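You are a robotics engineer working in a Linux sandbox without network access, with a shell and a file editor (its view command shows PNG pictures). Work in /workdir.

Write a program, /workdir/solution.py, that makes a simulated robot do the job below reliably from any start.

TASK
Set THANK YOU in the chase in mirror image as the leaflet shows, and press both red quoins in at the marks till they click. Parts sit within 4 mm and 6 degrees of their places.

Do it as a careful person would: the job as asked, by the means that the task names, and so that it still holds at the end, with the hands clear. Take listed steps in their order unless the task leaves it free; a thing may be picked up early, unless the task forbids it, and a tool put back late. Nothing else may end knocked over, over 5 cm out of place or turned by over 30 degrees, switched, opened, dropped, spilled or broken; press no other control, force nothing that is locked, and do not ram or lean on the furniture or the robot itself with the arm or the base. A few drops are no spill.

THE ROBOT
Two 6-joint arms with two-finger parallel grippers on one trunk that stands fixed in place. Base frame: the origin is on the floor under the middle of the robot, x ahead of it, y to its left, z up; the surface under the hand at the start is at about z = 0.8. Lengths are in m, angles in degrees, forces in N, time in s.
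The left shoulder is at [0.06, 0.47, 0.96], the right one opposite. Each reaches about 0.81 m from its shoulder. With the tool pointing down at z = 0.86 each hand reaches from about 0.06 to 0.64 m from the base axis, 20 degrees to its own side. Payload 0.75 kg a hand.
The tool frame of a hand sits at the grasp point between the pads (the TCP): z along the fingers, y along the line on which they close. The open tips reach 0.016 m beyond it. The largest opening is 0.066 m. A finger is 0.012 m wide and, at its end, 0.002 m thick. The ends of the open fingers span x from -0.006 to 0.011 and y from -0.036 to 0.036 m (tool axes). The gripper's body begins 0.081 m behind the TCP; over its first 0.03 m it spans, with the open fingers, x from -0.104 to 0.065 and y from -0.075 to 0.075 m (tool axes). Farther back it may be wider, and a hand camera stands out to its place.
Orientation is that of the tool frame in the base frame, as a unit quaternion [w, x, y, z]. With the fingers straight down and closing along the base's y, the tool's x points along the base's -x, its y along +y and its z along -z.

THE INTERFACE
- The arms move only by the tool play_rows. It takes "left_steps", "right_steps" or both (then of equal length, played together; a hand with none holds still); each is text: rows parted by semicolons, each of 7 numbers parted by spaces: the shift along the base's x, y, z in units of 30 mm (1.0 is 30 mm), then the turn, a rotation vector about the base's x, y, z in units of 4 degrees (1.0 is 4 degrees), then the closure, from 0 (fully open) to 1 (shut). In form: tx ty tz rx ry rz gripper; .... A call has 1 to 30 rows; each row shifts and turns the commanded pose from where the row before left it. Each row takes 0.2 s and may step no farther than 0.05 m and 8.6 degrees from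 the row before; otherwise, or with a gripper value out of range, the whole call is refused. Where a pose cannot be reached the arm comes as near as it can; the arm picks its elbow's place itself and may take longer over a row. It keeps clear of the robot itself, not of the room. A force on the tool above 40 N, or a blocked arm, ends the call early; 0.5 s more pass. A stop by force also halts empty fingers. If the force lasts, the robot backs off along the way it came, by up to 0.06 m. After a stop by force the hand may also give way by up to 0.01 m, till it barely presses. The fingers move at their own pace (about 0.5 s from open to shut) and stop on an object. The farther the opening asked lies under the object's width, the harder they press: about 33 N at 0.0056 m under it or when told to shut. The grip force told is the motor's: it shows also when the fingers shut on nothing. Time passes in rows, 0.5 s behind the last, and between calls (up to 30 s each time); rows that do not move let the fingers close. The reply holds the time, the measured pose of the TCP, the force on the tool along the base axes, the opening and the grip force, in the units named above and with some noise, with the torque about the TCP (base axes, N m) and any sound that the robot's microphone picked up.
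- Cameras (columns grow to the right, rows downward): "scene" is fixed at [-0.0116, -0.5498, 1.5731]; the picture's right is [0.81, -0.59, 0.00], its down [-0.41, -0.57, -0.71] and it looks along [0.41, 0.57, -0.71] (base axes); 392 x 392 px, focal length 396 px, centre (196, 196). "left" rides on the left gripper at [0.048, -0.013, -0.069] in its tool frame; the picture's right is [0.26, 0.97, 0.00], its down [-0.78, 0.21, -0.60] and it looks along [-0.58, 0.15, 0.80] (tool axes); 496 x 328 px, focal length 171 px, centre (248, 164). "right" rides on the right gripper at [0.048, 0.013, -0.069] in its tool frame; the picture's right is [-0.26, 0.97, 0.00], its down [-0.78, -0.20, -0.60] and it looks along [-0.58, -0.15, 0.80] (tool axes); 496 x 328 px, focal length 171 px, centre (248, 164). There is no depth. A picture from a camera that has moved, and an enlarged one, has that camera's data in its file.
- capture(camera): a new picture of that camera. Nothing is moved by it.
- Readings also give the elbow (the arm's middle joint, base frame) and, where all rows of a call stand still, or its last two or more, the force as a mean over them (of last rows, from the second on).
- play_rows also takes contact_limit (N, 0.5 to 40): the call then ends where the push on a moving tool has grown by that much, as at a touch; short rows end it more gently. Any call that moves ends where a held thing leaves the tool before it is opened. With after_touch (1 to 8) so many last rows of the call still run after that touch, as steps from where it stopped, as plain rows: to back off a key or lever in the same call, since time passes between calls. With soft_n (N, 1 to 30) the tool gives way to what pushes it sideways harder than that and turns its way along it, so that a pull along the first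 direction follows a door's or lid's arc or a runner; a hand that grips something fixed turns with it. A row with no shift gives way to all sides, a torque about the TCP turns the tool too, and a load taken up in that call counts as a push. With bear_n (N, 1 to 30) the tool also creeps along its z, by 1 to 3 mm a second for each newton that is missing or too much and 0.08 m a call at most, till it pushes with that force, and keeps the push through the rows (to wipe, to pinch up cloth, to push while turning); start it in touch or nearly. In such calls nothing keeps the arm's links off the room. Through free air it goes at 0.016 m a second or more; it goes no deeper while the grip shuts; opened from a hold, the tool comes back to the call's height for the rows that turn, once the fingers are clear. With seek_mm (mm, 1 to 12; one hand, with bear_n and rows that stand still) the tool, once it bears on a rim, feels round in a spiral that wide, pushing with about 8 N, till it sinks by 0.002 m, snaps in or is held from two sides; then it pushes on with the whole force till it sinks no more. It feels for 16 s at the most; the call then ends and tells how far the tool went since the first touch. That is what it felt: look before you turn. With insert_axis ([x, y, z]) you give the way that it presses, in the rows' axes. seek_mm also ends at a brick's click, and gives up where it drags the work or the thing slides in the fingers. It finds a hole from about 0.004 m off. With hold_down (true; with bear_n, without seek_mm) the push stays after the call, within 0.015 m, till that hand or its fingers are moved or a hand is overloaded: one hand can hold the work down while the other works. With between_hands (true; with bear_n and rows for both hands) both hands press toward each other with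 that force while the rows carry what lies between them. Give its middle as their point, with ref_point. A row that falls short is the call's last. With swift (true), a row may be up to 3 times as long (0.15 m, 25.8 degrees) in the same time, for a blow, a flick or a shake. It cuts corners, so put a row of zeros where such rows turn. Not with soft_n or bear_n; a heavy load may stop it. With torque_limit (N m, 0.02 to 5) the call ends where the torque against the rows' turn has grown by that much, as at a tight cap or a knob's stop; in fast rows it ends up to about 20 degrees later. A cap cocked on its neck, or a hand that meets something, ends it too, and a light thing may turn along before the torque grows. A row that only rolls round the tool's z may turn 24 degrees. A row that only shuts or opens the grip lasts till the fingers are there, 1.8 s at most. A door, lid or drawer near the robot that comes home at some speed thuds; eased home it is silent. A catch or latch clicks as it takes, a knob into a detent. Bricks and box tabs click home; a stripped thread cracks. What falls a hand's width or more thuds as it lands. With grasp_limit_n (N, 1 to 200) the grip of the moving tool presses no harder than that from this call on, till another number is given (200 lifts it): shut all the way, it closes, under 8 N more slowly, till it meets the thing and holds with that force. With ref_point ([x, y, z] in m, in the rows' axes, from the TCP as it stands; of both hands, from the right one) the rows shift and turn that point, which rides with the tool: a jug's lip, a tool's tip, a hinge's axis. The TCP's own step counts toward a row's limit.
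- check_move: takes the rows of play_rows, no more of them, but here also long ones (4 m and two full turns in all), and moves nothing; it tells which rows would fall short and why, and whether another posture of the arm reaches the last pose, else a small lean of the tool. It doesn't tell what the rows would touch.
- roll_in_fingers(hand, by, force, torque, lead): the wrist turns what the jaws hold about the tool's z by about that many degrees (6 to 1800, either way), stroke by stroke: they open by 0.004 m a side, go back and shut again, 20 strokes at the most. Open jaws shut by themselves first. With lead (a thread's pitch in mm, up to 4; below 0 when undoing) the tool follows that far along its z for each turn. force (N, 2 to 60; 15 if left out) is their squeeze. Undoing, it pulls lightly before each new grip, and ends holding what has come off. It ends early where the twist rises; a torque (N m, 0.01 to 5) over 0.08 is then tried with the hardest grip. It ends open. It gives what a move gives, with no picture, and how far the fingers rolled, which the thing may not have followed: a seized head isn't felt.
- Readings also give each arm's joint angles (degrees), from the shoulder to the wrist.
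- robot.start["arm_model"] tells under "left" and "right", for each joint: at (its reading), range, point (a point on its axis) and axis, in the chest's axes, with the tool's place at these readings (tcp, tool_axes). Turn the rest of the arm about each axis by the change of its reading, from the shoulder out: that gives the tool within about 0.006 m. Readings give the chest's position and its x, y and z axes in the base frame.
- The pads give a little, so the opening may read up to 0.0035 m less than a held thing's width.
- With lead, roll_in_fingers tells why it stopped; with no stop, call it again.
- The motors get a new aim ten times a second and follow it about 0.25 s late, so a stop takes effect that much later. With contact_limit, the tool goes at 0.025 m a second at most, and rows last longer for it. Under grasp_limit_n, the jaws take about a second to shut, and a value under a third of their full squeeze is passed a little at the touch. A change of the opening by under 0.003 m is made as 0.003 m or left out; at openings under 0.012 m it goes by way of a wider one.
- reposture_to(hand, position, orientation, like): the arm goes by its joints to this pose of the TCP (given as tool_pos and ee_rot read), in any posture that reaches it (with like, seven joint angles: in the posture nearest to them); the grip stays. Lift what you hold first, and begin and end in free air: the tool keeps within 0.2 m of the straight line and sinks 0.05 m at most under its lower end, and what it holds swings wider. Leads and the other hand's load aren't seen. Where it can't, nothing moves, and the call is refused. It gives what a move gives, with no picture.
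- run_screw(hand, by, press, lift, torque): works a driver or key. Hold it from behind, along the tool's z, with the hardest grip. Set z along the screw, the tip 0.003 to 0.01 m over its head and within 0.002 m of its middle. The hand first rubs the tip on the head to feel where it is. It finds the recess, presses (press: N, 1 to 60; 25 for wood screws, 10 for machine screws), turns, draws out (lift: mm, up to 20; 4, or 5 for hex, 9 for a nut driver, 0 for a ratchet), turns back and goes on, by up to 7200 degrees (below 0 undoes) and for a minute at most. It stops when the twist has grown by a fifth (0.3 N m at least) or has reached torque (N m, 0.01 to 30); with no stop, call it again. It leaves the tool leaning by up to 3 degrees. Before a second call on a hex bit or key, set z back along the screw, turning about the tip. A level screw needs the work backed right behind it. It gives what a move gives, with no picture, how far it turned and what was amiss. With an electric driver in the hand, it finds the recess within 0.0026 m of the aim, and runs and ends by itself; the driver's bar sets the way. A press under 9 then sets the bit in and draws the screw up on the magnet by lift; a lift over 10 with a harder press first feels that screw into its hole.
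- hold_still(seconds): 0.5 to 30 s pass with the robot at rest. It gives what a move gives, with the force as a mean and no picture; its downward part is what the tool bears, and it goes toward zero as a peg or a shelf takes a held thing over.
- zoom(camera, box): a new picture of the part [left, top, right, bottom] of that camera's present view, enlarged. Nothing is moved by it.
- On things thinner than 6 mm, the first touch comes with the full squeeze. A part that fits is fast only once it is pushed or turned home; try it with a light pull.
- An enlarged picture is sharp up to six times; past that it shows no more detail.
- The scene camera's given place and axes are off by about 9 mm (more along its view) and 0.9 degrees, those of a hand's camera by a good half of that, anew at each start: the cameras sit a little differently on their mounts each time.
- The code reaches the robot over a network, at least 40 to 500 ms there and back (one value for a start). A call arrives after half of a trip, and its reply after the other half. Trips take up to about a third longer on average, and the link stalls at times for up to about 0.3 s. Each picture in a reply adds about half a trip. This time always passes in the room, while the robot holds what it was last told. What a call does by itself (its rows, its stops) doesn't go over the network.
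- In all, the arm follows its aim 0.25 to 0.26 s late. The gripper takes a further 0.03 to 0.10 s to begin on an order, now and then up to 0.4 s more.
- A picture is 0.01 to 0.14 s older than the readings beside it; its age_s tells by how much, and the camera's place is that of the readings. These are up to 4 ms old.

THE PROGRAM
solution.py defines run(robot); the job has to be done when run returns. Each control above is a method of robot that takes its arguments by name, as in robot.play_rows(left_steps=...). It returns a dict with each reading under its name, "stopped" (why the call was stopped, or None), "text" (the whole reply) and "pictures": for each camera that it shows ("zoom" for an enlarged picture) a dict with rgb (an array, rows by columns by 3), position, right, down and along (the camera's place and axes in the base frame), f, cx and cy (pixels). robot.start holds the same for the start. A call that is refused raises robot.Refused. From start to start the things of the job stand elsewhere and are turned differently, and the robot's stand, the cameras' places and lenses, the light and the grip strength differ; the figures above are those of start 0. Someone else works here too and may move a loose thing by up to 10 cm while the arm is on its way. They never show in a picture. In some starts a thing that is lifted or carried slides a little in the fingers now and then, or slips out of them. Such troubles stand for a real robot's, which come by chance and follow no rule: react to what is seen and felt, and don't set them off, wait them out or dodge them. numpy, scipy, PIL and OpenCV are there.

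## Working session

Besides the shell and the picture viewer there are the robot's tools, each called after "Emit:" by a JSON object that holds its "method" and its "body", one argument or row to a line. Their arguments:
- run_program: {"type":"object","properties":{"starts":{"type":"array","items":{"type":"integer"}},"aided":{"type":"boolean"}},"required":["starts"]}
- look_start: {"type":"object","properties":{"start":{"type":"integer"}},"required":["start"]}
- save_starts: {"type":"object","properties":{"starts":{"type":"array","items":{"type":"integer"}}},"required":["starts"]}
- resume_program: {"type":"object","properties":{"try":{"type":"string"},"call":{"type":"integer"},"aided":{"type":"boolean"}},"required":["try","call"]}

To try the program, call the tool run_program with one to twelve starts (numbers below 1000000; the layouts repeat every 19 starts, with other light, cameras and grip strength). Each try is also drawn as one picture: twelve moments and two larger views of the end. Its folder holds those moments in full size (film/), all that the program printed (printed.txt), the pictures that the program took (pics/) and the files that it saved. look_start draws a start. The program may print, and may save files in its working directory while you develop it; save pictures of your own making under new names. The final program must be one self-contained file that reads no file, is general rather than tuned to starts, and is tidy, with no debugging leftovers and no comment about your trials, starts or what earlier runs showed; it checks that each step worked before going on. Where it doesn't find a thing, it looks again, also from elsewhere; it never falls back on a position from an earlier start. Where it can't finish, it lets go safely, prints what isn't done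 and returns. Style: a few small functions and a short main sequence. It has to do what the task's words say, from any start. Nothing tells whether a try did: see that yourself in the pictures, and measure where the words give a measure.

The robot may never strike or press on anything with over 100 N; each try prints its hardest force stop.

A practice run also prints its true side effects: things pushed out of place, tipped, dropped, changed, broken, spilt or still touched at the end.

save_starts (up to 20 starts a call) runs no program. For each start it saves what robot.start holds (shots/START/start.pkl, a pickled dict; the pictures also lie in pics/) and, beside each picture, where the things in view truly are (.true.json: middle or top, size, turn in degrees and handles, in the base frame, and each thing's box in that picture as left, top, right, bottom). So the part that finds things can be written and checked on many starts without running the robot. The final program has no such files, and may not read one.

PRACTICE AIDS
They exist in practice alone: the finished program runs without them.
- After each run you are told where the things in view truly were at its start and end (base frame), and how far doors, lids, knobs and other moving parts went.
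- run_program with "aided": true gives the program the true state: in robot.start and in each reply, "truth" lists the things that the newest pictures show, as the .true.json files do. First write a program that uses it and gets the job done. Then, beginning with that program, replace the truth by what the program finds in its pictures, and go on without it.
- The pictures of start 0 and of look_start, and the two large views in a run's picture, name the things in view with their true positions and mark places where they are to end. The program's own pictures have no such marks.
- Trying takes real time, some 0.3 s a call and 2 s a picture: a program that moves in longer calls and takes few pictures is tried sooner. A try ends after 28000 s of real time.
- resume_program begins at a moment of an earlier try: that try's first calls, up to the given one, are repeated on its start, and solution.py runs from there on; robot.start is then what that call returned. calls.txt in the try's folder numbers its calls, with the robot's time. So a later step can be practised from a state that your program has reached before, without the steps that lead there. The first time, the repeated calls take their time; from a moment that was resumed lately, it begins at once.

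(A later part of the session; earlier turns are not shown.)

```bash
cd /workdir && cat src/room.py src/calib.py src/survey.py
```

```text
from arm import *  #DEVIMPORT


# ---------------------------------------------------------------- keeping clear

class Trouble(Exception):
    """A step did not work out, but may be tried again."""


class Failure(Exception):
    """The job can't be finished."""


def grid(lo, hi, step):
    """Points on the surface of a box."""
    points = np.array(list(itertools.product(*[np.linspace(a, b, int((b - a) / step) + 2) for a, b in zip(lo, hi)])))
    return points[((points == lo) | (points == hi)).any(1)]


HAND_BOXES = np.array([[(-100, -23, -122), (-25, 23, -88)], [(22, -23, -82), (62, 23, -60)],
                       [(-16, -74, -84), (22, 74, -62)], [(-30, -28, -215), (28, 28, -84)]]) * MM
HAND_POINTS = np.concatenate([grid(lo - 3 * MM, hi + 3 * MM, 0.035) for lo, hi in HAND_BOXES])
FINGER_POINTS = np.array([(x, y, z) for z in (16, 12, 7, 1, -6, -14, -24, -39, -55)
                          for a, b, thick in [[np.interp(-z, -np.array(FINGER)[:, 0], column) for column in np.array(FINGER).T[1:]]]
                          for x in np.linspace(a, b, 3) for y in (0.1 * (16 - z), thick)]) * MM
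SPINE = np.outer((0, 0.1, 0.2), (0, 0, -1))
MARGINS = collections.defaultdict(lambda: 5, table=2.5, mat=2.5, chase=3, clutter=10, leaflet=10, hand=12)  # mm
SHAPES["hand"] = Shape(99)
SHAPES["hand"].boxes = [*HAND_BOXES, *np.array([[(-7, -20, 0), (12, 20, 16)], [(-13, -27, -14), (15, 27, 0)], [(-22, -42, -62), (27, 42, -14)]]) * MM]


def finger_points(opening):
    finger = FINGER_POINTS + np.multiply.outer(opening, [(0, 0.5, 0)])
    return np.concatenate([finger, finger * (1, -1, 1)], -2)


def hand_points(opening):
    return np.concatenate([finger_points(opening), np.broadcast_to(HAND_POINTS, np.shape(opening) + HAND_POINTS.shape)], -2)


def gaps(poses, points, things):
    """How far the points, carried at each pose, stay from each thing and from the table (at most 30 mm)."""
    world = apply(poses, points)
    result, columns = np.full((len(things) + 1, len(poses)), 0.03), world.reshape(-1, 3).T.copy()
    result[-1] = np.minimum(world[..., 2].min(1) - TABLE, 0.03)
    for row, thing in zip(result, things):
        outline = apply(thing.pose, thing.shape.hull)
        near = np.flatnonzero(columns[2] < outline[:, 2].max() + 0.03)
        for column, ends in zip(columns[:2], outline.T):
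            near = near[abs(column[near] - (ends.max() + ends.min()) / 2) < np.ptp(ends) / 2 + 0.03]
        np.minimum.at(row, near // world.shape[1], distances(apply(inv(thing.pose), columns[:, near].T), thing.shape.boxes))
    return result


def clearance(poses, points, things):
    return gaps(poses, points, things).min(0)


def risk(poses, points, things):
    """The price of coming nearer to things than their margins."""
    margins = np.array([[MARGINS[thing.kind]] for thing in things] + [[MARGINS["table"]]]) * MM
    return 3 * ((1 - gaps(poses, points, things) / margins).clip(0) ** 2).sum(0)


def sight(cameras, points, distance):
    """How well each hand camera sees each point, from each of six sides."""
    x, y, z = np.moveaxis(apply(inv(cameras), points), -1, 0)
    inside = ramp(abs(x), 0.9 * z, 0.75 * z) * ramp(y, -0.95 * z, -0.8 * z) * ramp(y, 0.05 * z, -0.08 * z) * (z > 0)
    rays = cameras[:, None, :3, 3] - points
    spans = norm(rays, axis=-1)
    sides = turn("z", np.arange(6) * np.pi / 3)[:, :3, :3] @ (0.8, 0, 0.6)
    return (inside * np.minimum(distance / spans, 1) ** 3)[..., None] * (rays / spans[..., None] @ sides.T).clip(0) ** 3


def spread(lo, hi, height, step=0.04):
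    """A level grid of points between two corners."""
    return np.array(list(itertools.product(*[np.linspace(a, b, int((b - a) / step) + 2) for a, b in zip(lo, hi)], [height])))


def lifted(poses, height):
    return shift(z=height) @ poses


class Room:
    """The two arms and what is known of the things round them."""

    def __init__(self, robot):
        self.arms = [Arm(robot, name) for name in SHOULDERS]
        self.chase = self.leaflet = self.clutter = None
        self.astray, self.unchecked = False, None  # whether the chase has to be sought; the arm that has just set a part
        self.mats, self.loose, self.placed, self.lost, self.busy = [], [], [], [], set(self.arms)

    def things(self, *but):
        but += tuple(arm.held.part for arm in self.arms if arm.held)
        return [t for t in [self.chase, self.leaflet, self.clutter] + self.mats + self.loose + self.placed if t and t not in but]

    def other(self, arm):
        return self.arms[arm is self.arms[0]]

    def move_chase(self, pose):
        for part in self.placed:
            part.pose = pose @ inv(self.chase.pose) @ part.pose
        self.chase.pose = pose

    def lose(self, part):
        self.loose, self.placed = ([thing for thing in things if thing is not part] for things in (self.loose, self.placed))
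        self.lost.append(part)

    def moving_points(self, arm):
        points = hand_points(arm.opening if not arm.held else arm.width)
        return points if not arm.held else np.r_[points, apply(inv(arm.held.grip), arm.held.part.shape.edges[::4, 0])]

    def rest_pose(self, arm):
        return shift(0.27, 0.9 * arm.shoulder[1], 1.02) @ turn("y", np.pi)

    def travel(self, arm, goal, alone=True):
        """Goes to the goal by the lowest clear way; if it is to be alone, the other arm makes room first."""
        other = self.other(arm)
        if alone and other in self.busy:
            self.travel(other, self.rest_pose(other), alone=False)
            self.busy.remove(other)
        self.busy.add(arm)
        ways = [[goal]] + [[arm.raised(arm.pose, z), arm.raised(goal, z), goal] for z in (0.89, 0.93, 1.0)]
        ways.append([arm.raised(arm.pose, 0.96), self.rest_pose(arm), arm.raised(goal, 0.96), goal])
        things, shortfalls = self.things() + [Thing("hand", other.pose)], []
        for way in ways:
            q = np.array([arm.q] + [arm.joints(pose) for pose in way]) + arm.errors[:6]
            path = forward(np.concatenate([np.linspace(a, b, 24) for a, b in zip(q, q[1:])]), arm.shoulder)
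            gap = clearance(path, self.moving_points(arm), things)
            shortfalls.append(max(min(gap[0], gap[-1], 0.025) - gap.min() - 2 * MM, 0))
        note("travel", arm.name, np.array(shortfalls) / MM)  #DEV
        if not arm.move(*ways[np.argmin(shortfalls)]):
            raise Trouble(f"the {arm.name} arm was stopped on its way")

    def face(self, arm, points, views=(), distance=0.2, roll=None, beside=None):
        """Brings the camera to where it sees the most of the points that the views don't show well yet;
        with the other hand's pose as beside, it keeps off that hand and looks along the line on which it closes."""
        count, slopes = 6000, (0, 0.7) if beside is None else (0.5, 1)
        aims = points[RNG.integers(len(points), size=(count, 2))].mean(1)
        cameras = (frame(p=aims) @ turn("z", RNG.uniform(0, 2 * np.pi, count)) @ turn("y", np.pi - RNG.uniform(*slopes, count))
                   @ frame(p=RNG.uniform(1, 1.5, (count, 1)) * (0, 0, -distance)) @ turn("z", RNG.uniform(0, 2 * np.pi, count)) @ turn("x", -0.35))
        poses = cameras @ inv(arm.mount)
        easy = arm.strain(poses) < 0.9
        cameras, poses = cameras[easy], poses[easy]
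        before = 0.15 + sum((sight(view.camera[None], points, distance) for view in views), np.zeros((1, 1, 1)))
        gain = (np.log1p(sight(cameras, points, distance) / before) / before.mean(2, keepdims=True)).mean((1, 2))
        q = arm.joints(poses)
        gain *= np.exp(-0.05 * norm(q - arm.q, axis=1) - 0.1 * arm.strain(poses) - (0 if roll is None else (q[:, 5] - roll) ** 2))
        if beside is not None:
            rays, (mine, theirs) = cameras[:, :3, 3] - points.mean(0), (apply(hand, SPINE) for hand in (poses, beside))
            gain *= (rays @ beside[:3, 1] / norm(rays, axis=1)) ** 4
            gain *= (norm(mine[:, :, None] - theirs, axis=-1).min((1, 2)) > 0.21) & ((mine - theirs)[:, -1, 1] * np.sign(arm.shoulder[1]) > 0.15)
        best = poses[np.argsort(-gain)[:min(300, np.count_nonzero(gain))]]
        best = best[clearance(best, self.moving_points(arm), self.things()) > 0.028] if len(best) else best
        if not len(best):
            raise Trouble("there is no pose to look from")
        self.travel(arm, best[0], alone=beside is None)
from room import *  #DEVIMPORT


# ---------------------------------------------------------------- the chase, and calibration on it

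def polish(views, shape, poses, scatter, rounds=3, count=12):
    """Fits the edges again and again from poses scattered round the best one so far."""
    for _ in range(rounds):
        poses = np.array([refine(views, shape, pose, 10 * MM * shape.lever, (4, 3, 2))[0] for pose in poses])
        poses = jiggled(shape, poses[[merit(views, shape, poses, MM).argmax()]], scatter * shape.lever, count)[0]
    return poses[0]


def spot_chase(view, place, radius):
    """Searches a picture for the chase round a place; gives its pose, or None."""
    shape, count = SHAPES["chase"], 12000
    poses = frame(p=place + RNG.uniform(-1, 1, (count, 3)) * (radius, radius, 0.015)) @ turn("z", RNG.uniform(0, 2 * np.pi, count))
    poses = poses @ twist(RNG.normal(size=(count, 6)) * (0, 0, 0, 0.04, 0.04, 0))
    merits = np.concatenate([merit([view], shape, part, 8 * MM, 5) + 0.3 * view.score(shape, part, 8 * MM, 9)[1] for part in np.array_split(poses, 12)])
    poses, merits = climb([view], shape, poses[np.argsort(-merits)[:40]], (8, 6, 6, 4, 4))
    poses = (poses[np.argsort(-merits)[:5], None] @ turn("z", np.arange(4) * np.pi / 2)).reshape(-1, 4, 4)
    poses, merits = climb([view], shape, poses, (4, 3, 3, 2, 2), every=2)
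    pose = polish([view], shape, poses[np.argsort(-merits)[:8]], 3 * MM)
    edges, _, seen = support([view], shape, pose)
    note("chase", view.camera[:3, 3], pose[:3, 3], support([view], shape, pose))  #DEV
    return pose if edges > 0.45 and seen > 0.25 * len(shape.edges) else None


def flat(pose, height=TABLE):
    return shift(*pose[:2, 3], height) @ turn("z", np.arctan2(pose[1, 0], pose[0, 0]))


def set_chase(room, pose):
    room.chase = Thing("chase", flat(pose))
    if not room.leaflet:
        room.leaflet = Thing("leaflet", shift(pose[0, 3] + 0.12, pose[1, 3] - 0.26, TABLE + 5 * MM) @ turn("z", -np.pi / 2) @ turn("x", 64 * DEG))


def find_chase(room):
    place, views = np.array([0.45, 0.05, TABLE]), []
    for arm in room.arms * 3:
        room.face(arm, spread(place[:2] - 0.2, place[:2] + 0.2, TABLE), views, 0.36)
        views.append(arm.view(arm.picture(WIDE), 6 * MM))
        pose = spot_chase(views[-1], place, 0.22)
        if pose is not None:
            return set_chase(room, pose)
    raise Failure("the chase was not found")


def see_fingers(arm, pictures):
    """The tool's pose in its camera's axes, from the outline of the open fingers."""
    blend = np.mean([picture["rgb"] for picture in pictures], (0, 3))
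    dark = np.percentile(blend[240:], 30) + 15
    shape = SHAPES["fingers"]
    views = [View(dict(pictures[0], rgb=np.dstack([blend.clip(dark, dark + 50)] * 3)), arm.given_mount)]
    poses = jiggled(shape, np.eye(4)[None], np.r_[[6 * MM] * 3, [0.3 * DEG] * 3], 20000)[0]
    poses = poses[np.argsort(-merit(views, shape, poses, 1.5 * MM))[:30]]
    poses, _ = climb(views, shape, poses, (2, 1.4, 1, 1, 0.7, 0.5), every=1, free=np.repeat([1, 0.1], 3))
    fits = [refine(views, shape, pose, np.r_[[5 * MM] * 3, [1 * DEG] * 3], (1.5, 1, 1)) for pose in poses]
    pose, firmness = max(fits, key=lambda fit: merit(views, shape, fit[0][None], 0.3 * MM)[0])
    note("fingers", untwist(pose) / np.repeat([MM, DEG], 3), support(views, shape, pose, 0.3 * MM))  #DEV
    return inv(arm.given_mount) @ pose, firmness


def fit_errors(room, sights):
    """Joint and mount errors of both arms, and the chase's pose, that explain the sights; gives each one's misfit."""
    sigma = np.r_[np.tile(np.r_[np.array([1, 0.8, 0.8, 2.2, 2, 2.2]) * DEG, 3 * MM, 3 * MM, 5 * MM, [0.45 * DEG] * 3], 2), 1, 1, 1]
    floor = np.diag(np.repeat([0.3 * MM, 0.05 * DEG], 3) ** 2)
    weights = [np.linalg.cholesky(inv(inv(firmness + np.eye(6)) + floor)).T for *_, firmness in sights]

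    def misfits(x):
        for i, arm in enumerate(room.arms):
            arm.errors = (x * sigma)[12 * i:12 * i + 12]
        chase = shift(x[24], x[25]) @ room.chase.pose @ turn("z", x[26])
        return np.array([weight @ untwist(inv(arm.mount @ seen) @ (np.eye(4) if q is None else inv(forward(q + arm.errors[:6], arm.shoulder)) @ chase))
                         for (arm, q, seen, _), weight in zip(sights, weights)])

    x = np.zeros(27)
    for scale in (100, 30, 10, 5, 3, 3):
        r = misfits(x)
        trust = np.repeat(1 / (1 + (r ** 2).mean(1) / scale ** 2), 6)
        J = np.array([(misfits(x + step) - r).ravel() / 1e-5 * trust for step in np.eye(27) * 1e-5]).T
        x -= np.linalg.solve(J.T @ J + np.eye(27), J.T @ (trust * r.ravel()) + x)
    r = misfits(x)
    set_chase(room, shift(x[24], x[25]) @ room.chase.pose @ turn("z", x[26]))
    return np.sqrt((r ** 2).mean(1))


def balance_colours(arm, views, chase):
    """Sets the camera's colour cast and brightness from the grey frame of the chase."""
    grey = chase.shape.skin[chase.shape.colour == COLOURS.index("iron"), 0]
    logs = []
    for view in views:
        uv = view.pixels(apply(inv(view.camera) @ chase.pose, grey))[None]
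        logs += list(view.sample(view.log, uv)[view.sample(view.free, uv) > 0.99])
    logs = np.array(logs)
    arm.balance = arm.balance + np.median(logs - logs[:, 1:2], 0) + np.percentile(logs[:, 1], 30) - 4.25


def solve_calibration(room, shots):
    shape, fingers, sights = SHAPES["chase"], [], []
    for arm in room.arms:
        fingers.append((arm, None, *see_fingers(arm, [picture for a, picture in shots if a is arm])))
        arm.errors = np.r_[arm.errors[:6], untwist(inv(fingers[-1][2] @ arm.given_mount))]
    for again in (False, True):
        sights = []
        for arm, picture in shots:
            view = arm.view(picture)
            pose = room.chase.pose if again else spot_chase(view, room.chase.pose[:3, 3], 0.06)
            if pose is not None:
                pose, firmness = refine([view], shape, pose, 0.01 * shape.lever, (3, 2, 2))
                sights += [(arm, arm.angles(picture), inv(view.camera) @ pose, firmness)] * int(support([view], shape, pose)[0] > 0.45)
        misfit = fit_errors(room, sights + fingers)
        note("misfit", misfit)  #DEV
    good = [sum(a is arm and m < 2.5 for (a, *_), m in zip(sights, misfit)) for arm in room.arms]
    return min(good) >= 5 and misfit[-2:].max() < 4


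def calibrate(room):
    """Looks at the chase from several sides with both hands until the looks agree."""
    for _ in range(3):
        find_chase(room)
        shots = []
        for arm in room.arms:
            views = []
            for roll, distance in [(0, 0.26), (70, 0.2), (150, 0.26), (110, 0.18), (-70, 0.26), (-150, 0.2)]:
                room.face(arm, apply(room.chase.pose, spread((-0.09, -0.09), (0.09, 0.09), 0.018)), views, distance, roll * DEG)
                shots.append((arm, arm.picture(WIDE)))
                views.append(arm.view(shots[-1][1]))
        record("shots", shots=[(a.name, p) for a, p in shots], chase=room.chase.pose)  #DEV
        if solve_calibration(room, shots):
            for arm in room.arms:
                balance_colours(arm, [arm.view(picture) for a, picture in shots if a is arm], room.chase)
            return
    raise Failure("the cameras could not be calibrated")
from calib import *  #DEVIMPORT


# ---------------------------------------------------------------- looking over the table

STOCK = {"left": [*"THANKYOU", "heart", "heart", "quoin", "quoin"],
         "right": ["side"] * 2 + ["border"] * 2 + ["spacer"] * 3 + ["blue"]}


def zone(room, arm):
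    """The corners of the stretch of table where this arm's parts lie."""
    near, far = ((-0.17, 0.09), (0.19, 0.56)) if arm.name == "left" else ((-0.19, -0.55), (0.16, -0.08))
    return room.chase.pose[:2, 3] + near, room.chase.pose[:2, 3] + far


def look_round(room, arm, points, views, count, distance=0.22):
    """Adds so many looks at the points, each from a new side, to the views."""
    for _ in range(count):
        room.face(arm, points, views, distance)
        views.append(arm.look())


def find_leaflet(room, views):
    shape, count = SHAPES["leaflet"], 20000
    foot = frame(p=room.leaflet.pose[:3, 3] + RNG.normal(size=(count, 3)) * (0.04, 0.04, 0))
    poses = foot @ turn("z", RNG.normal(-np.pi / 2, 0.08, count)) @ turn("x", 62 * DEG)
    poses = climb(views, shape, poses, [5], 1, 2)
    pose = polish(views, shape, poses[0][np.argsort(-poses[1])[:10]], 3 * MM)
    note("leaflet", pose[:3, 3] - room.chase.pose[:3, 3], np.arctan2(pose[1, 0], pose[0, 0]) / DEG, np.arccos(pose[2, 2]) / DEG, support(views, shape, pose))  #DEV
    if support(views, shape, pose)[0] > 0.3:
        room.leaflet.pose = flat(pose, pose[2, 3]) @ turn("x", 62 * DEG)


def find_flat(views, shape, pose, off, turned):
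    """The pose of a thing that lies flat on the table, about so far off and so much turned from the given one."""
    poses = pose @ twist(RNG.normal(size=(int(4e5 * off), 6)) * (off, off, 0, 0, 0, turned))
    poses, merits = climb(views, shape, poses, [5], 1, 3)
    poses, merits = climb(views, shape, poses[np.argsort(-merits)[:20]], (4, 3, 2, 1.4), every=2, free=np.array([1, 1, 0.3, 0, 0, 1]))
    pose = refine(views, shape, poses[merits.argmax()], np.array([10, 10, 2, 5, 5, 50]) * MM, (4, 3, 2))[0]
    note("flat", pose[:3, 3], support(views, shape, pose))  #DEV
    return flat(pose)


def doubtful(views, part):
    rivals = [merit for kind, (merit, _) in part.readings.items() if kind != part.kind]
    return part.readings[part.kind][0] - max(rivals + [0]) < 25 or support(views, part.shape, part.pose)[0] < 0.38


def missing(wanted, parts):
    return list((collections.Counter(wanted) - collections.Counter(part.kind for part in parts)).elements())


def bed(room, part):
    """Lays a part that seems to lie nearly flat exactly on the mat, the chase or the table."""
    pose = levelled(part.shape, part.pose[None])[0]
    raised = any(distances(apply(inv(thing.pose), part.middle[None]) * (1, 1, 0), thing.shape.boxes) < MM for thing in room.mats + [room.chase])
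    pose = seated(part.shape, pose, MAT if raised else TABLE)
    rises = (apply(part.pose, part.shape.hull) - apply(pose, part.shape.hull))[:, 2]
    if np.ptp(rises) < 3.5 * MM and abs(rises.mean()) < 4 * MM:
        part.pose = pose


def gather(room, arm, wanted, lo, hi, views, level=LOW):
    """Finds the wanted parts between lo and hi, with more looks for the missing and the doubtful ones."""
    known, parts = [thing for thing in room.things() if thing.kind not in ("mat", "clutter")], []
    for again in range(4):
        if missing(wanted, parts):
            look_round(room, arm, spread(lo, hi, 0.82), views, 3 * (again > 0))
            parts = assign(parts + find_parts(views, missing(wanted, parts), lo, hi, known + parts, level), wanted)
        unsure = [part for part in parts if doubtful(views, part)] * (again < 2)
        note("gather", "missing", missing(wanted, parts), "unsure", [part.kind for part in unsure])  #DEV
        for part in unsure:
            look_round(room, arm, apply(part.pose, part.shape.hull), views, 2, 0.14)
        parts = assign([reread(views, likes(part.kind), part.shape, part.pose) if part in unsure else part for part in parts], wanted)
    for part in parts:
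        bed(room, part)
    room.loose += parts
    return parts


def search(room, part):
    """Looks for a lost part round the place where it was last seen, on top of the form, and farther off."""
    last, form = part.middle[:2], room.chase.pose[:2, 3]
    for place, radius, level in [(last, 0.12, LOW), (form, 0.11, HIGH), (last, 0.2, LOW), (last, 0.32, LOW)]:
        arm = min(room.arms, key=lambda arm: norm(arm.shoulder[:2] - place))
        lo, hi, views = np.maximum(place - radius, (0.15, -0.7)), np.minimum(place + radius, (0.72, 0.7)), []
        look_round(room, arm, spread(lo, hi, 0.82), views, 5, 0.2)
        if gather(room, arm, [part.kind], lo, hi, views, level):
            return room.lost.remove(part)
    raise Failure(f"a {part.kind} part is lost")


def filled_chase(room):
    """The shape of the chase without what the parts in it hide, and with the colours of their tops."""
    shape = copy.copy(room.chase.shape)
    if room.placed:
        shape.edges = shape.edges[abs(shape.edges[:, 0, :2]).max(1) > 0.085]
    for part in room.placed:
        top = np.flatnonzero(part.shape.skin[:, 1, 2] > 0.5)[::5]
        places = apply(inv(room.chase.pose) @ part.pose, part.shape.skin[top, 0])
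        shape.skin = np.r_[shape.skin, np.stack([places, part.shape.skin[top, 1]], 1)]
        shape.colour = np.r_[shape.colour, np.where(part.shape.colour[top] < 3, COLOURS.index("type"), part.shape.colour[top])]
    return shape


def follow_chase(room, arm):
    """Finds the chase anew, since it may have been moved."""
    views, place, shape = [], room.chase.pose[:2, 3], filled_chase(room)
    for off in (0.05, 0.07, 0.09, 0.12):
        look_round(room, arm, spread(place - 2.5 * off, place + 2.5 * off, TABLE), views, 3, 0.26)
        pose = find_flat(views, shape, flat(room.chase.pose), off, 5 * off)
        if support(views, shape, pose)[0] > 0.36:
            room.astray = False
            return room.move_chase(pose)
    raise Failure("the chase is lost")


def survey(room):
    for arm in room.arms[::-1]:
        (lo, hi), views = zone(room, arm), []
        look_round(room, arm, spread(lo, hi, 0.82), views, 8 if arm.name == "left" else 6)
        middle = shift(*room.chase.pose[:2, 3] + (0.01, 0.3 * np.sign(arm.shoulder[1])), TABLE)
        room.mats.append(Thing("mat", find_flat(views, SHAPES["mat"], middle, 0.03, 0.06)))
        if arm.name == "right":
            find_leaflet(room, views)
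        else:
            room.clutter = Thing("clutter", shift(*room.mats[-1].pose[:3, 3] + (0.248, -0.14, 0)))
        found = gather(room, arm, STOCK[arm.name], lo, hi, views)
        room.lost += [Thing(kind, middle) for kind in missing(STOCK[arm.name], found)]
```

```bash
cd /workdir && cat src/grasp.py
```

```text
from survey import *  #DEVIMPORT


# ---------------------------------------------------------------- planning how to hold a part

PAD = shift(3.5 * MM, 0, 14 * MM)  # the spot of the pads that is brought to a part's middle
LIMIT = 12  # the highest price of a plan
PLAY, GIVE = 5 * MM, 1.5 * MM  # how far the fingers open to let go; how far the pads give
BACKS = [shift(z=-depth) for depth in (0, 0.025, 0.05, 0.075)]  # a hand's way to or from a part in the air
Grips = collections.namedtuple("Grips", "poses widths prices")  # tool poses in a part's axes
Plan = collections.namedtuple("Plan", "price grip step", defaults=(np.inf, 0, None))


@functools.cache
def all_grips(kind):
    shape, rows = SHAPES[kind], []
    offsets = np.linspace(-1, 1, 7) * (shape.size[0] / 2 - 16 * MM) if shape.stick else [0]
    boxes = [shape.boxes[0] + [(0, 0, 0), (0, 0, 2.5 * MM)]] if kind == "border" else shape.boxes  # with its diamonds
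    for (lo, hi), R in itertools.product(boxes, (QUARTERS[:, None] @ turn("y", np.arange(12) * 7.5 * DEG)).reshape(-1, 4, 4)):
        width = abs(R[:3, 1]) @ (hi - lo)
        if width < 55 * MM and (abs(R[0, 2]) < 0.8 if shape.stick else abs(R[2, 1]) < 0.5):
            rows += [(shift(*(lo + hi) / 2 + (x, 0, 0)) @ R @ shift(z=-shallow * 4.5 * MM) @ inv(PAD), width, 0.6 * shallow + 300 * x * x)
                     for x in offsets for shallow in (0, 1)]
    poses, widths, prices = map(np.array, zip(*rows))
    snug = clearance(shift(z=1) @ poses, hand_points(widths + 6 * MM), [Thing(kind, shift(z=1))]) > 2 * MM
    return Grips(poses[snug], widths[snug], prices[snug])


def affordable(grips):
    return Grips(*(column[grips.prices < LIMIT] for column in grips))


def effort(arm, *stages):
    """The price of tool poses that lean, have the camera low, lie near the limits of the arm or are like its setbacks."""
    price = np.full(stages[0].shape[:-2], np.inf)
    ok = stages[0][..., 2, 2] < -0.5
    strain = np.max([arm.strain(poses[ok]) for poses in stages], 0)
    price[ok] = np.where(strain < 1, strain ** 2, np.inf) + 2 * (1 + stages[0][ok][:, 2, 2]) + 3 * stages[0][ok][:, 2, 0].clip(None, 0) ** 2
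    for pose in arm.setbacks:
        price[ok] += 0.7 * np.exp(-(((stages[0][ok] - pose) / (0.5, 0.5, 0.5, 0.07)) ** 2).sum((1, 2)))
    return price


def vetted(prices, risks, slack=0):
    """Adds the risks to all prices that might come within slack of the lowest; the others become infinite."""
    order, result = np.argsort(prices, None)[:(prices < LIMIT).sum()][:6000], np.full(prices.shape, np.inf)
    for batch in np.array_split(order, len(order) // 200 + 1):
        if len(batch) and prices.flat[batch[0]] < result.min() + slack:
            index = np.unravel_index(batch, prices.shape)
            result[index] = prices[index] + risks(*index)
    return result


def least(prices):
    return np.unravel_index(prices.argmin(), prices.shape)


def picks(room, arm, part, grips=None, slack=3):
    """The grips that can take the part, priced, and for each one what take needs."""
    grips = grips or all_grips(part.kind)
    rolls, extras = np.array([0, 10, -10, 20, -20]) * DEG, np.array([22, 15, 9]) * MM
    poses = part.pose @ grips.poses[:, None] @ PAD @ turn("x", rolls) @ inv(PAD)
    prices = grips.prices[:, None] + effort(arm, poses, lifted(poses, 0.02)) + (3 + 100 * grips.widths[:, None]) * abs(rolls)
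    openings = np.minimum(grips.widths[:, None] + extras, OPEN)
    prices = vetted(prices[..., None] + (0, 0.2, 0.6), lambda g, r, o: risk(poses[g, r], hand_points(openings[g, o]), room.things(part) + [part]), slack)
    best = [(g, *least(prices[g])) for g in np.flatnonzero(prices.min((1, 2)) < LIMIT)]
    return affordable(grips._replace(prices=prices.min((1, 2)))), [(grips.poses[g], grips.widths[g], poses[g, r], openings[g, o]) for g, r, o in best]


def stations(room, arm, part, base):
    """Free places on the mats for the part at the base pose: the 50 with the most room that suit the arm best."""
    count, shape = 8000, part.shape
    mats = np.array([mat.pose for mat in room.mats])[RNG.integers(len(room.mats), size=count)]
    places = twist(RNG.uniform(-1, 1, (count, 6)) * (0.1, 0.16, 0, 0, 0, np.pi))
    places = lifted(mats @ places, MAT - TABLE)[(abs(apply(places @ base, shape.hull)[..., :2]) < (0.093, 0.15)).all((1, 2))]
    inward = arm.shoulder - places[:, :3, 3]
    suited = (((places @ base)[:, :3, 2] * inward).sum(1) > 0.6 * norm(inward, axis=1)) | (base[2, 2] > 0.5)  # a lying part shows its top to the arm
    space = gaps(places @ base, shape.edges[::3, 0], [thing for thing in room.things(part) if thing.kind != "mat"])[:-1].min(0)
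    order = np.argsort(abs(norm(inward, axis=1) - 0.45) * RNG.random(len(places)) - 10 * space)
    return places[order[(suited & (space > 0.012))[order]][:50]]


def rest_plans(room, arm, part, grips, side):
    """Ways to set the part down on a mat so that it comes to rest turned by side, with that pose; the cheapest first."""
    shape = part.shape
    base, size = seated(shape, side @ shift(*-shape.middle), 0), abs(side[:3, :3]) @ shape.size
    places, shares = stations(room, arm, part, base), np.array([0, 0.25, 0.45, 0.6, 0.72, -0.25, -0.45, -0.6, -0.72])
    tips = np.minimum(np.arctan2(size[1::-1], size[2]), 60 * DEG) * (size[1::-1] < 0.04)
    leans = seated(shape, np.r_[turn("x", shares * tips[0]), turn("y", shares * tips[1])] @ base, 0)
    keep = np.argsort(grips.prices)[:150]
    poses = (places[:, None] @ leans)[:, :, None] @ grips.poses[keep]
    prices = effort(arm, poses, lifted(poses, 0.03)) + grips.prices[keep] + 2.5 * np.tile(shares, 2)[:, None] ** 2
    prices = vetted(prices, lambda s, k, g: risk(poses[s, k, g], hand_points(grips.widths[keep[g]] + 3 * PLAY), room.things(part)), 1)
    for s in sorted(np.flatnonzero((prices < LIMIT).any((1, 2))), key=lambda s: prices[s].min()):
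        k, g = least(prices[s])
        yield Plan(prices[s, k, g], keep[g], functools.partial(set_down, room, arm, places[s] @ leans[k], places[s] @ base)), places[s] @ base


def pass_plan(room, arm, part, grips, takes):
    """The best way to pass the part to the other hand, which is to hold it by one of the takes."""
    taker = room.other(arm)
    apart = inv(grips.poses)[:, None] @ takes.poses
    hand = [Thing("hand", shift(z=1))]
    prices = grips.prices[:, None] + takes.prices + np.where(norm((inv(PAD) @ apart @ PAD)[..., :3, 3], axis=-1) > 0.04, 0, np.inf)
    prices = vetted(prices, lambda g, t: sum(
        risk(shift(z=1) @ apart[g, t] @ back, hand_points(takes.widths[t] + 0.03), hand)
        + risk(shift(z=1) @ inv(apart[g, t]) @ back, hand_points(grips.widths[g] + 0.03), hand) for back in BACKS), 1)
    air = frame(Rotation.random(3000, RNG).as_matrix(), RNG.uniform((0.26, -0.08, 0.94), (0.42, 0.08, 1.0), (3000, 3)))
    best = Plan()
    for g, t in zip(*np.unravel_index(np.argsort(prices, None)[:min(40, (prices < LIMIT).sum())], prices.shape)):
        mine, theirs = air @ grips.poses[g], air @ takes.poses[t]
        strain = np.max([arm.strain(mine), arm.strain(mine @ shift(z=-0.06)), taker.strain(theirs), taker.strain(theirs @ shift(z=-0.08))], 0)
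        crossing = (mine[:, 1, 2] - theirs[:, 1, 2]) * np.sign(arm.shoulder[1])
        total = prices[g, t] + np.where((strain < 1) & (crossing < -0.5), strain ** 2, np.inf) + np.maximum(mine, theirs)[:, 2, 2] + 0.7
        total += 2 * sum(np.exp(-(((poses - pose) / (0.5, 0.5, 0.5, 0.1)) ** 2).sum((1, 2))) for hand, poses in [(arm, mine), (taker, theirs)] for pose in hand.setbacks)
        total = vetted(total, lambda i: sum(risk(lifted(poses[i], -0.02), hand_points(OPEN), room.things(part)) for poses in (mine, theirs)))
        if total.min() < best.price:
            best = Plan(total.min(), g, functools.partial(hand_over, room, arm, air[total.argmin()], takes.poses[t], takes.widths[t]))
    return best


# ---------------------------------------------------------------- handling a part

Hold = collections.namedtuple("Hold", "part grip width first slop")  # first: the grip as it was taken; slop: how unsure that is


def go(arm, *poses, **how):
    if not arm.move(*poses, **how):
        raise Trouble(f"the {arm.name} arm was stopped")


def misread(room, view, part):
    """Tells whether a block is another of the loose ones, or lies the other way round, and puts that right."""
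    guesses = [(other, part.pose @ turn("z", angle)) for other in [part] + room.loose if other.kind in GLYPHS for angle in (0, np.pi)]
    merits = [merit([view], other.shape, refine([view], other.shape, pose, MM * other.shape.lever)[0][None], 0.7 * MM)[0] for other, pose in guesses]
    note("glyph", part.kind, merits[0], [(o.kind, round(m - merits[0])) for (o, _), m in zip(guesses, merits) if m > merits[0] - 5 and o.kind != part.kind], merits[1] - merits[0])  #DEV
    if max(merits) < merits[0] + 20:
        return False
    other, part.pose = guesses[np.argmax(merits)]
    part.kind, other.kind = other.kind, part.kind
    return True


def spot(room, arm, part, mishaps=()):
    """Takes a close look at a loose part; tells whether it was about where it was thought to be."""
    up = abs(part.pose[2, :3]) > 0.7
    level = abs(part.pose[2, :3]).max() > 0.9999
    sigma = np.r_[np.where(up, 1.5, 2.5) * MM, np.minimum(np.where(level & ~up, 0.7, 3) * DEG, 3 * MM * part.shape.lever[3:])]
    view = arm.look(WIDE)
    pose, seen, jumped = track([view], part, room.things(part, room.clutter), sigma, mishaps)
    if seen < (0.42 if jumped else 0.28):
        room.lose(part)
        raise Trouble(f"the {part.kind} part is not where it was")
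    part.pose = pose
    return not (part.kind in GLYPHS and misread(room, view, part) or jumped)


def holding(arm):
    return -2.5 * MM < arm.width + GIVE - arm.held.width < 3 * MM


def feel(arm, views, others=()):
    """Measures how the part sits in the fingers; a second view is one from the side, which tells more."""
    part, _, _, first, slop = arm.held
    if not holding(arm):
        raise Trouble(f"the {part.kind} part is not in the fingers")
    part.pose, across = arm.pose @ inv(first), abs(first[:3, 1]) > 0.7
    free = 3 if len(views) > 1 else slop
    sigma = np.r_[np.where(across, 0.3 * slop, free) * MM, np.where(across, 1.25 * free, 0.5 * slop) * DEG]
    swings = first @ PAD @ turn("y", np.array([-30, -15, 15, 30]) * DEG) @ inv(first @ PAD)
    part.pose, _, jumped = track(views, part, others, sigma, swings)
    grip = inv(part.pose) @ arm.pose
    arm.held = arm.held._replace(grip=grip, first=grip if jumped or len(views) > 1 else first, slop=2 if jumped else slop)


def clasp(arm, part, grip, width, slop):
    """Shuts the fingers on the part, which then lies flat between them; tells whether it does."""
    opening = arm.opening
    arm.grip(0)
    off = untwist(inv(grip @ PAD) @ inv(part.pose) @ arm.pose @ PAD)
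    note("clasp", part.kind, (arm.width + GIVE) / MM, (off / np.repeat([MM, DEG], 3)).round(1))  #DEV
    grip = grip @ PAD @ twist(off * (1, 0, 1, 0.3, 1, 0)) @ inv(PAD)
    arm.held = Hold(part, grip, width, grip, slop)
    if not holding(arm):
        let_go(arm, opening - arm.width)
    return bool(arm.held)


def take(room, arm, part, grip, width, pose, opening):
    offset, arm.opening = inv(part.pose) @ pose, opening
    room.travel(arm, pose @ shift(z=-0.045))
    if spot(room, arm, part):
        go(arm, part.pose @ offset @ shift(z=-0.012), part.pose @ offset, pace=0.012)
        if not clasp(arm, part, grip, width, 1):
            room.lose(part)
            raise Trouble(f"the fingers missed the {part.kind} part")
        go(arm, lifted(arm.pose, 0.015), arm.raised(arm.pose, arm.pose[2, 3] + 0.05), pace=0.02, touch=True)
        feel(arm, [arm.look(WIDE)])


def let_go(arm, play, away=None):
    """Opens the fingers by play and draws them away, by default along themselves."""
    away = -0.045 * arm.pose[:3, 2] if away is None else away
    arm.grip(arm.width + GIVE + play)
    arm.held = None
    arm.move(frame(p=0.45 * away) @ arm.pose, frame(p=away) @ arm.pose, pace=0.012)


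def topplings(shape, angles):
    """The moves in which an upright part tips over one of its long lower edges."""
    return [shift(y=way * shape.size[1] / 2) @ turn("x", -way * angle * DEG) @ shift(y=-way * shape.size[1] / 2)
            for way in (-1, 1) for angle in angles]


def set_down(room, arm, pose, rest):
    part = arm.held.part
    room.travel(arm, lifted(pose @ arm.held.grip, 0.03))
    feel(arm, [arm.look(WIDE)])
    go(arm, lifted(pose @ arm.held.grip, 0.006), lifted(pose @ arm.held.grip, -2 * MM), pace=0.01, touch=True)
    let_go(arm, 3 * PLAY)
    part.pose = rest
    spot(room, arm, part, topplings(part.shape, [90]))
    bed(room, part)


def hand_over(room, arm, pose, grip, width):
    taker, part = room.other(arm), arm.held.part
    room.travel(arm, pose @ arm.held.grip)
    feel(arm, [arm.look(WIDE)])
    taker.opening = width + 0.03
    room.travel(taker, part.pose @ grip @ shift(z=-0.07), alone=False)
    go(taker, part.pose @ grip @ shift(z=-0.03))
    part.pose = track([taker.look(WIDE)], part, [Thing("hand", arm.pose)], np.r_[[3 * MM] * 3, [1.2 * DEG] * 3])[0]
    go(taker, part.pose @ grip @ shift(z=-0.01), part.pose @ grip, pace=0.012)
    if not clasp(taker, part, grip, width, 1.5):
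        raise Trouble(f"the other hand missed the {part.kind} part")
    let_go(arm, 0.03, -0.06 * arm.pose[:3, 2])
```

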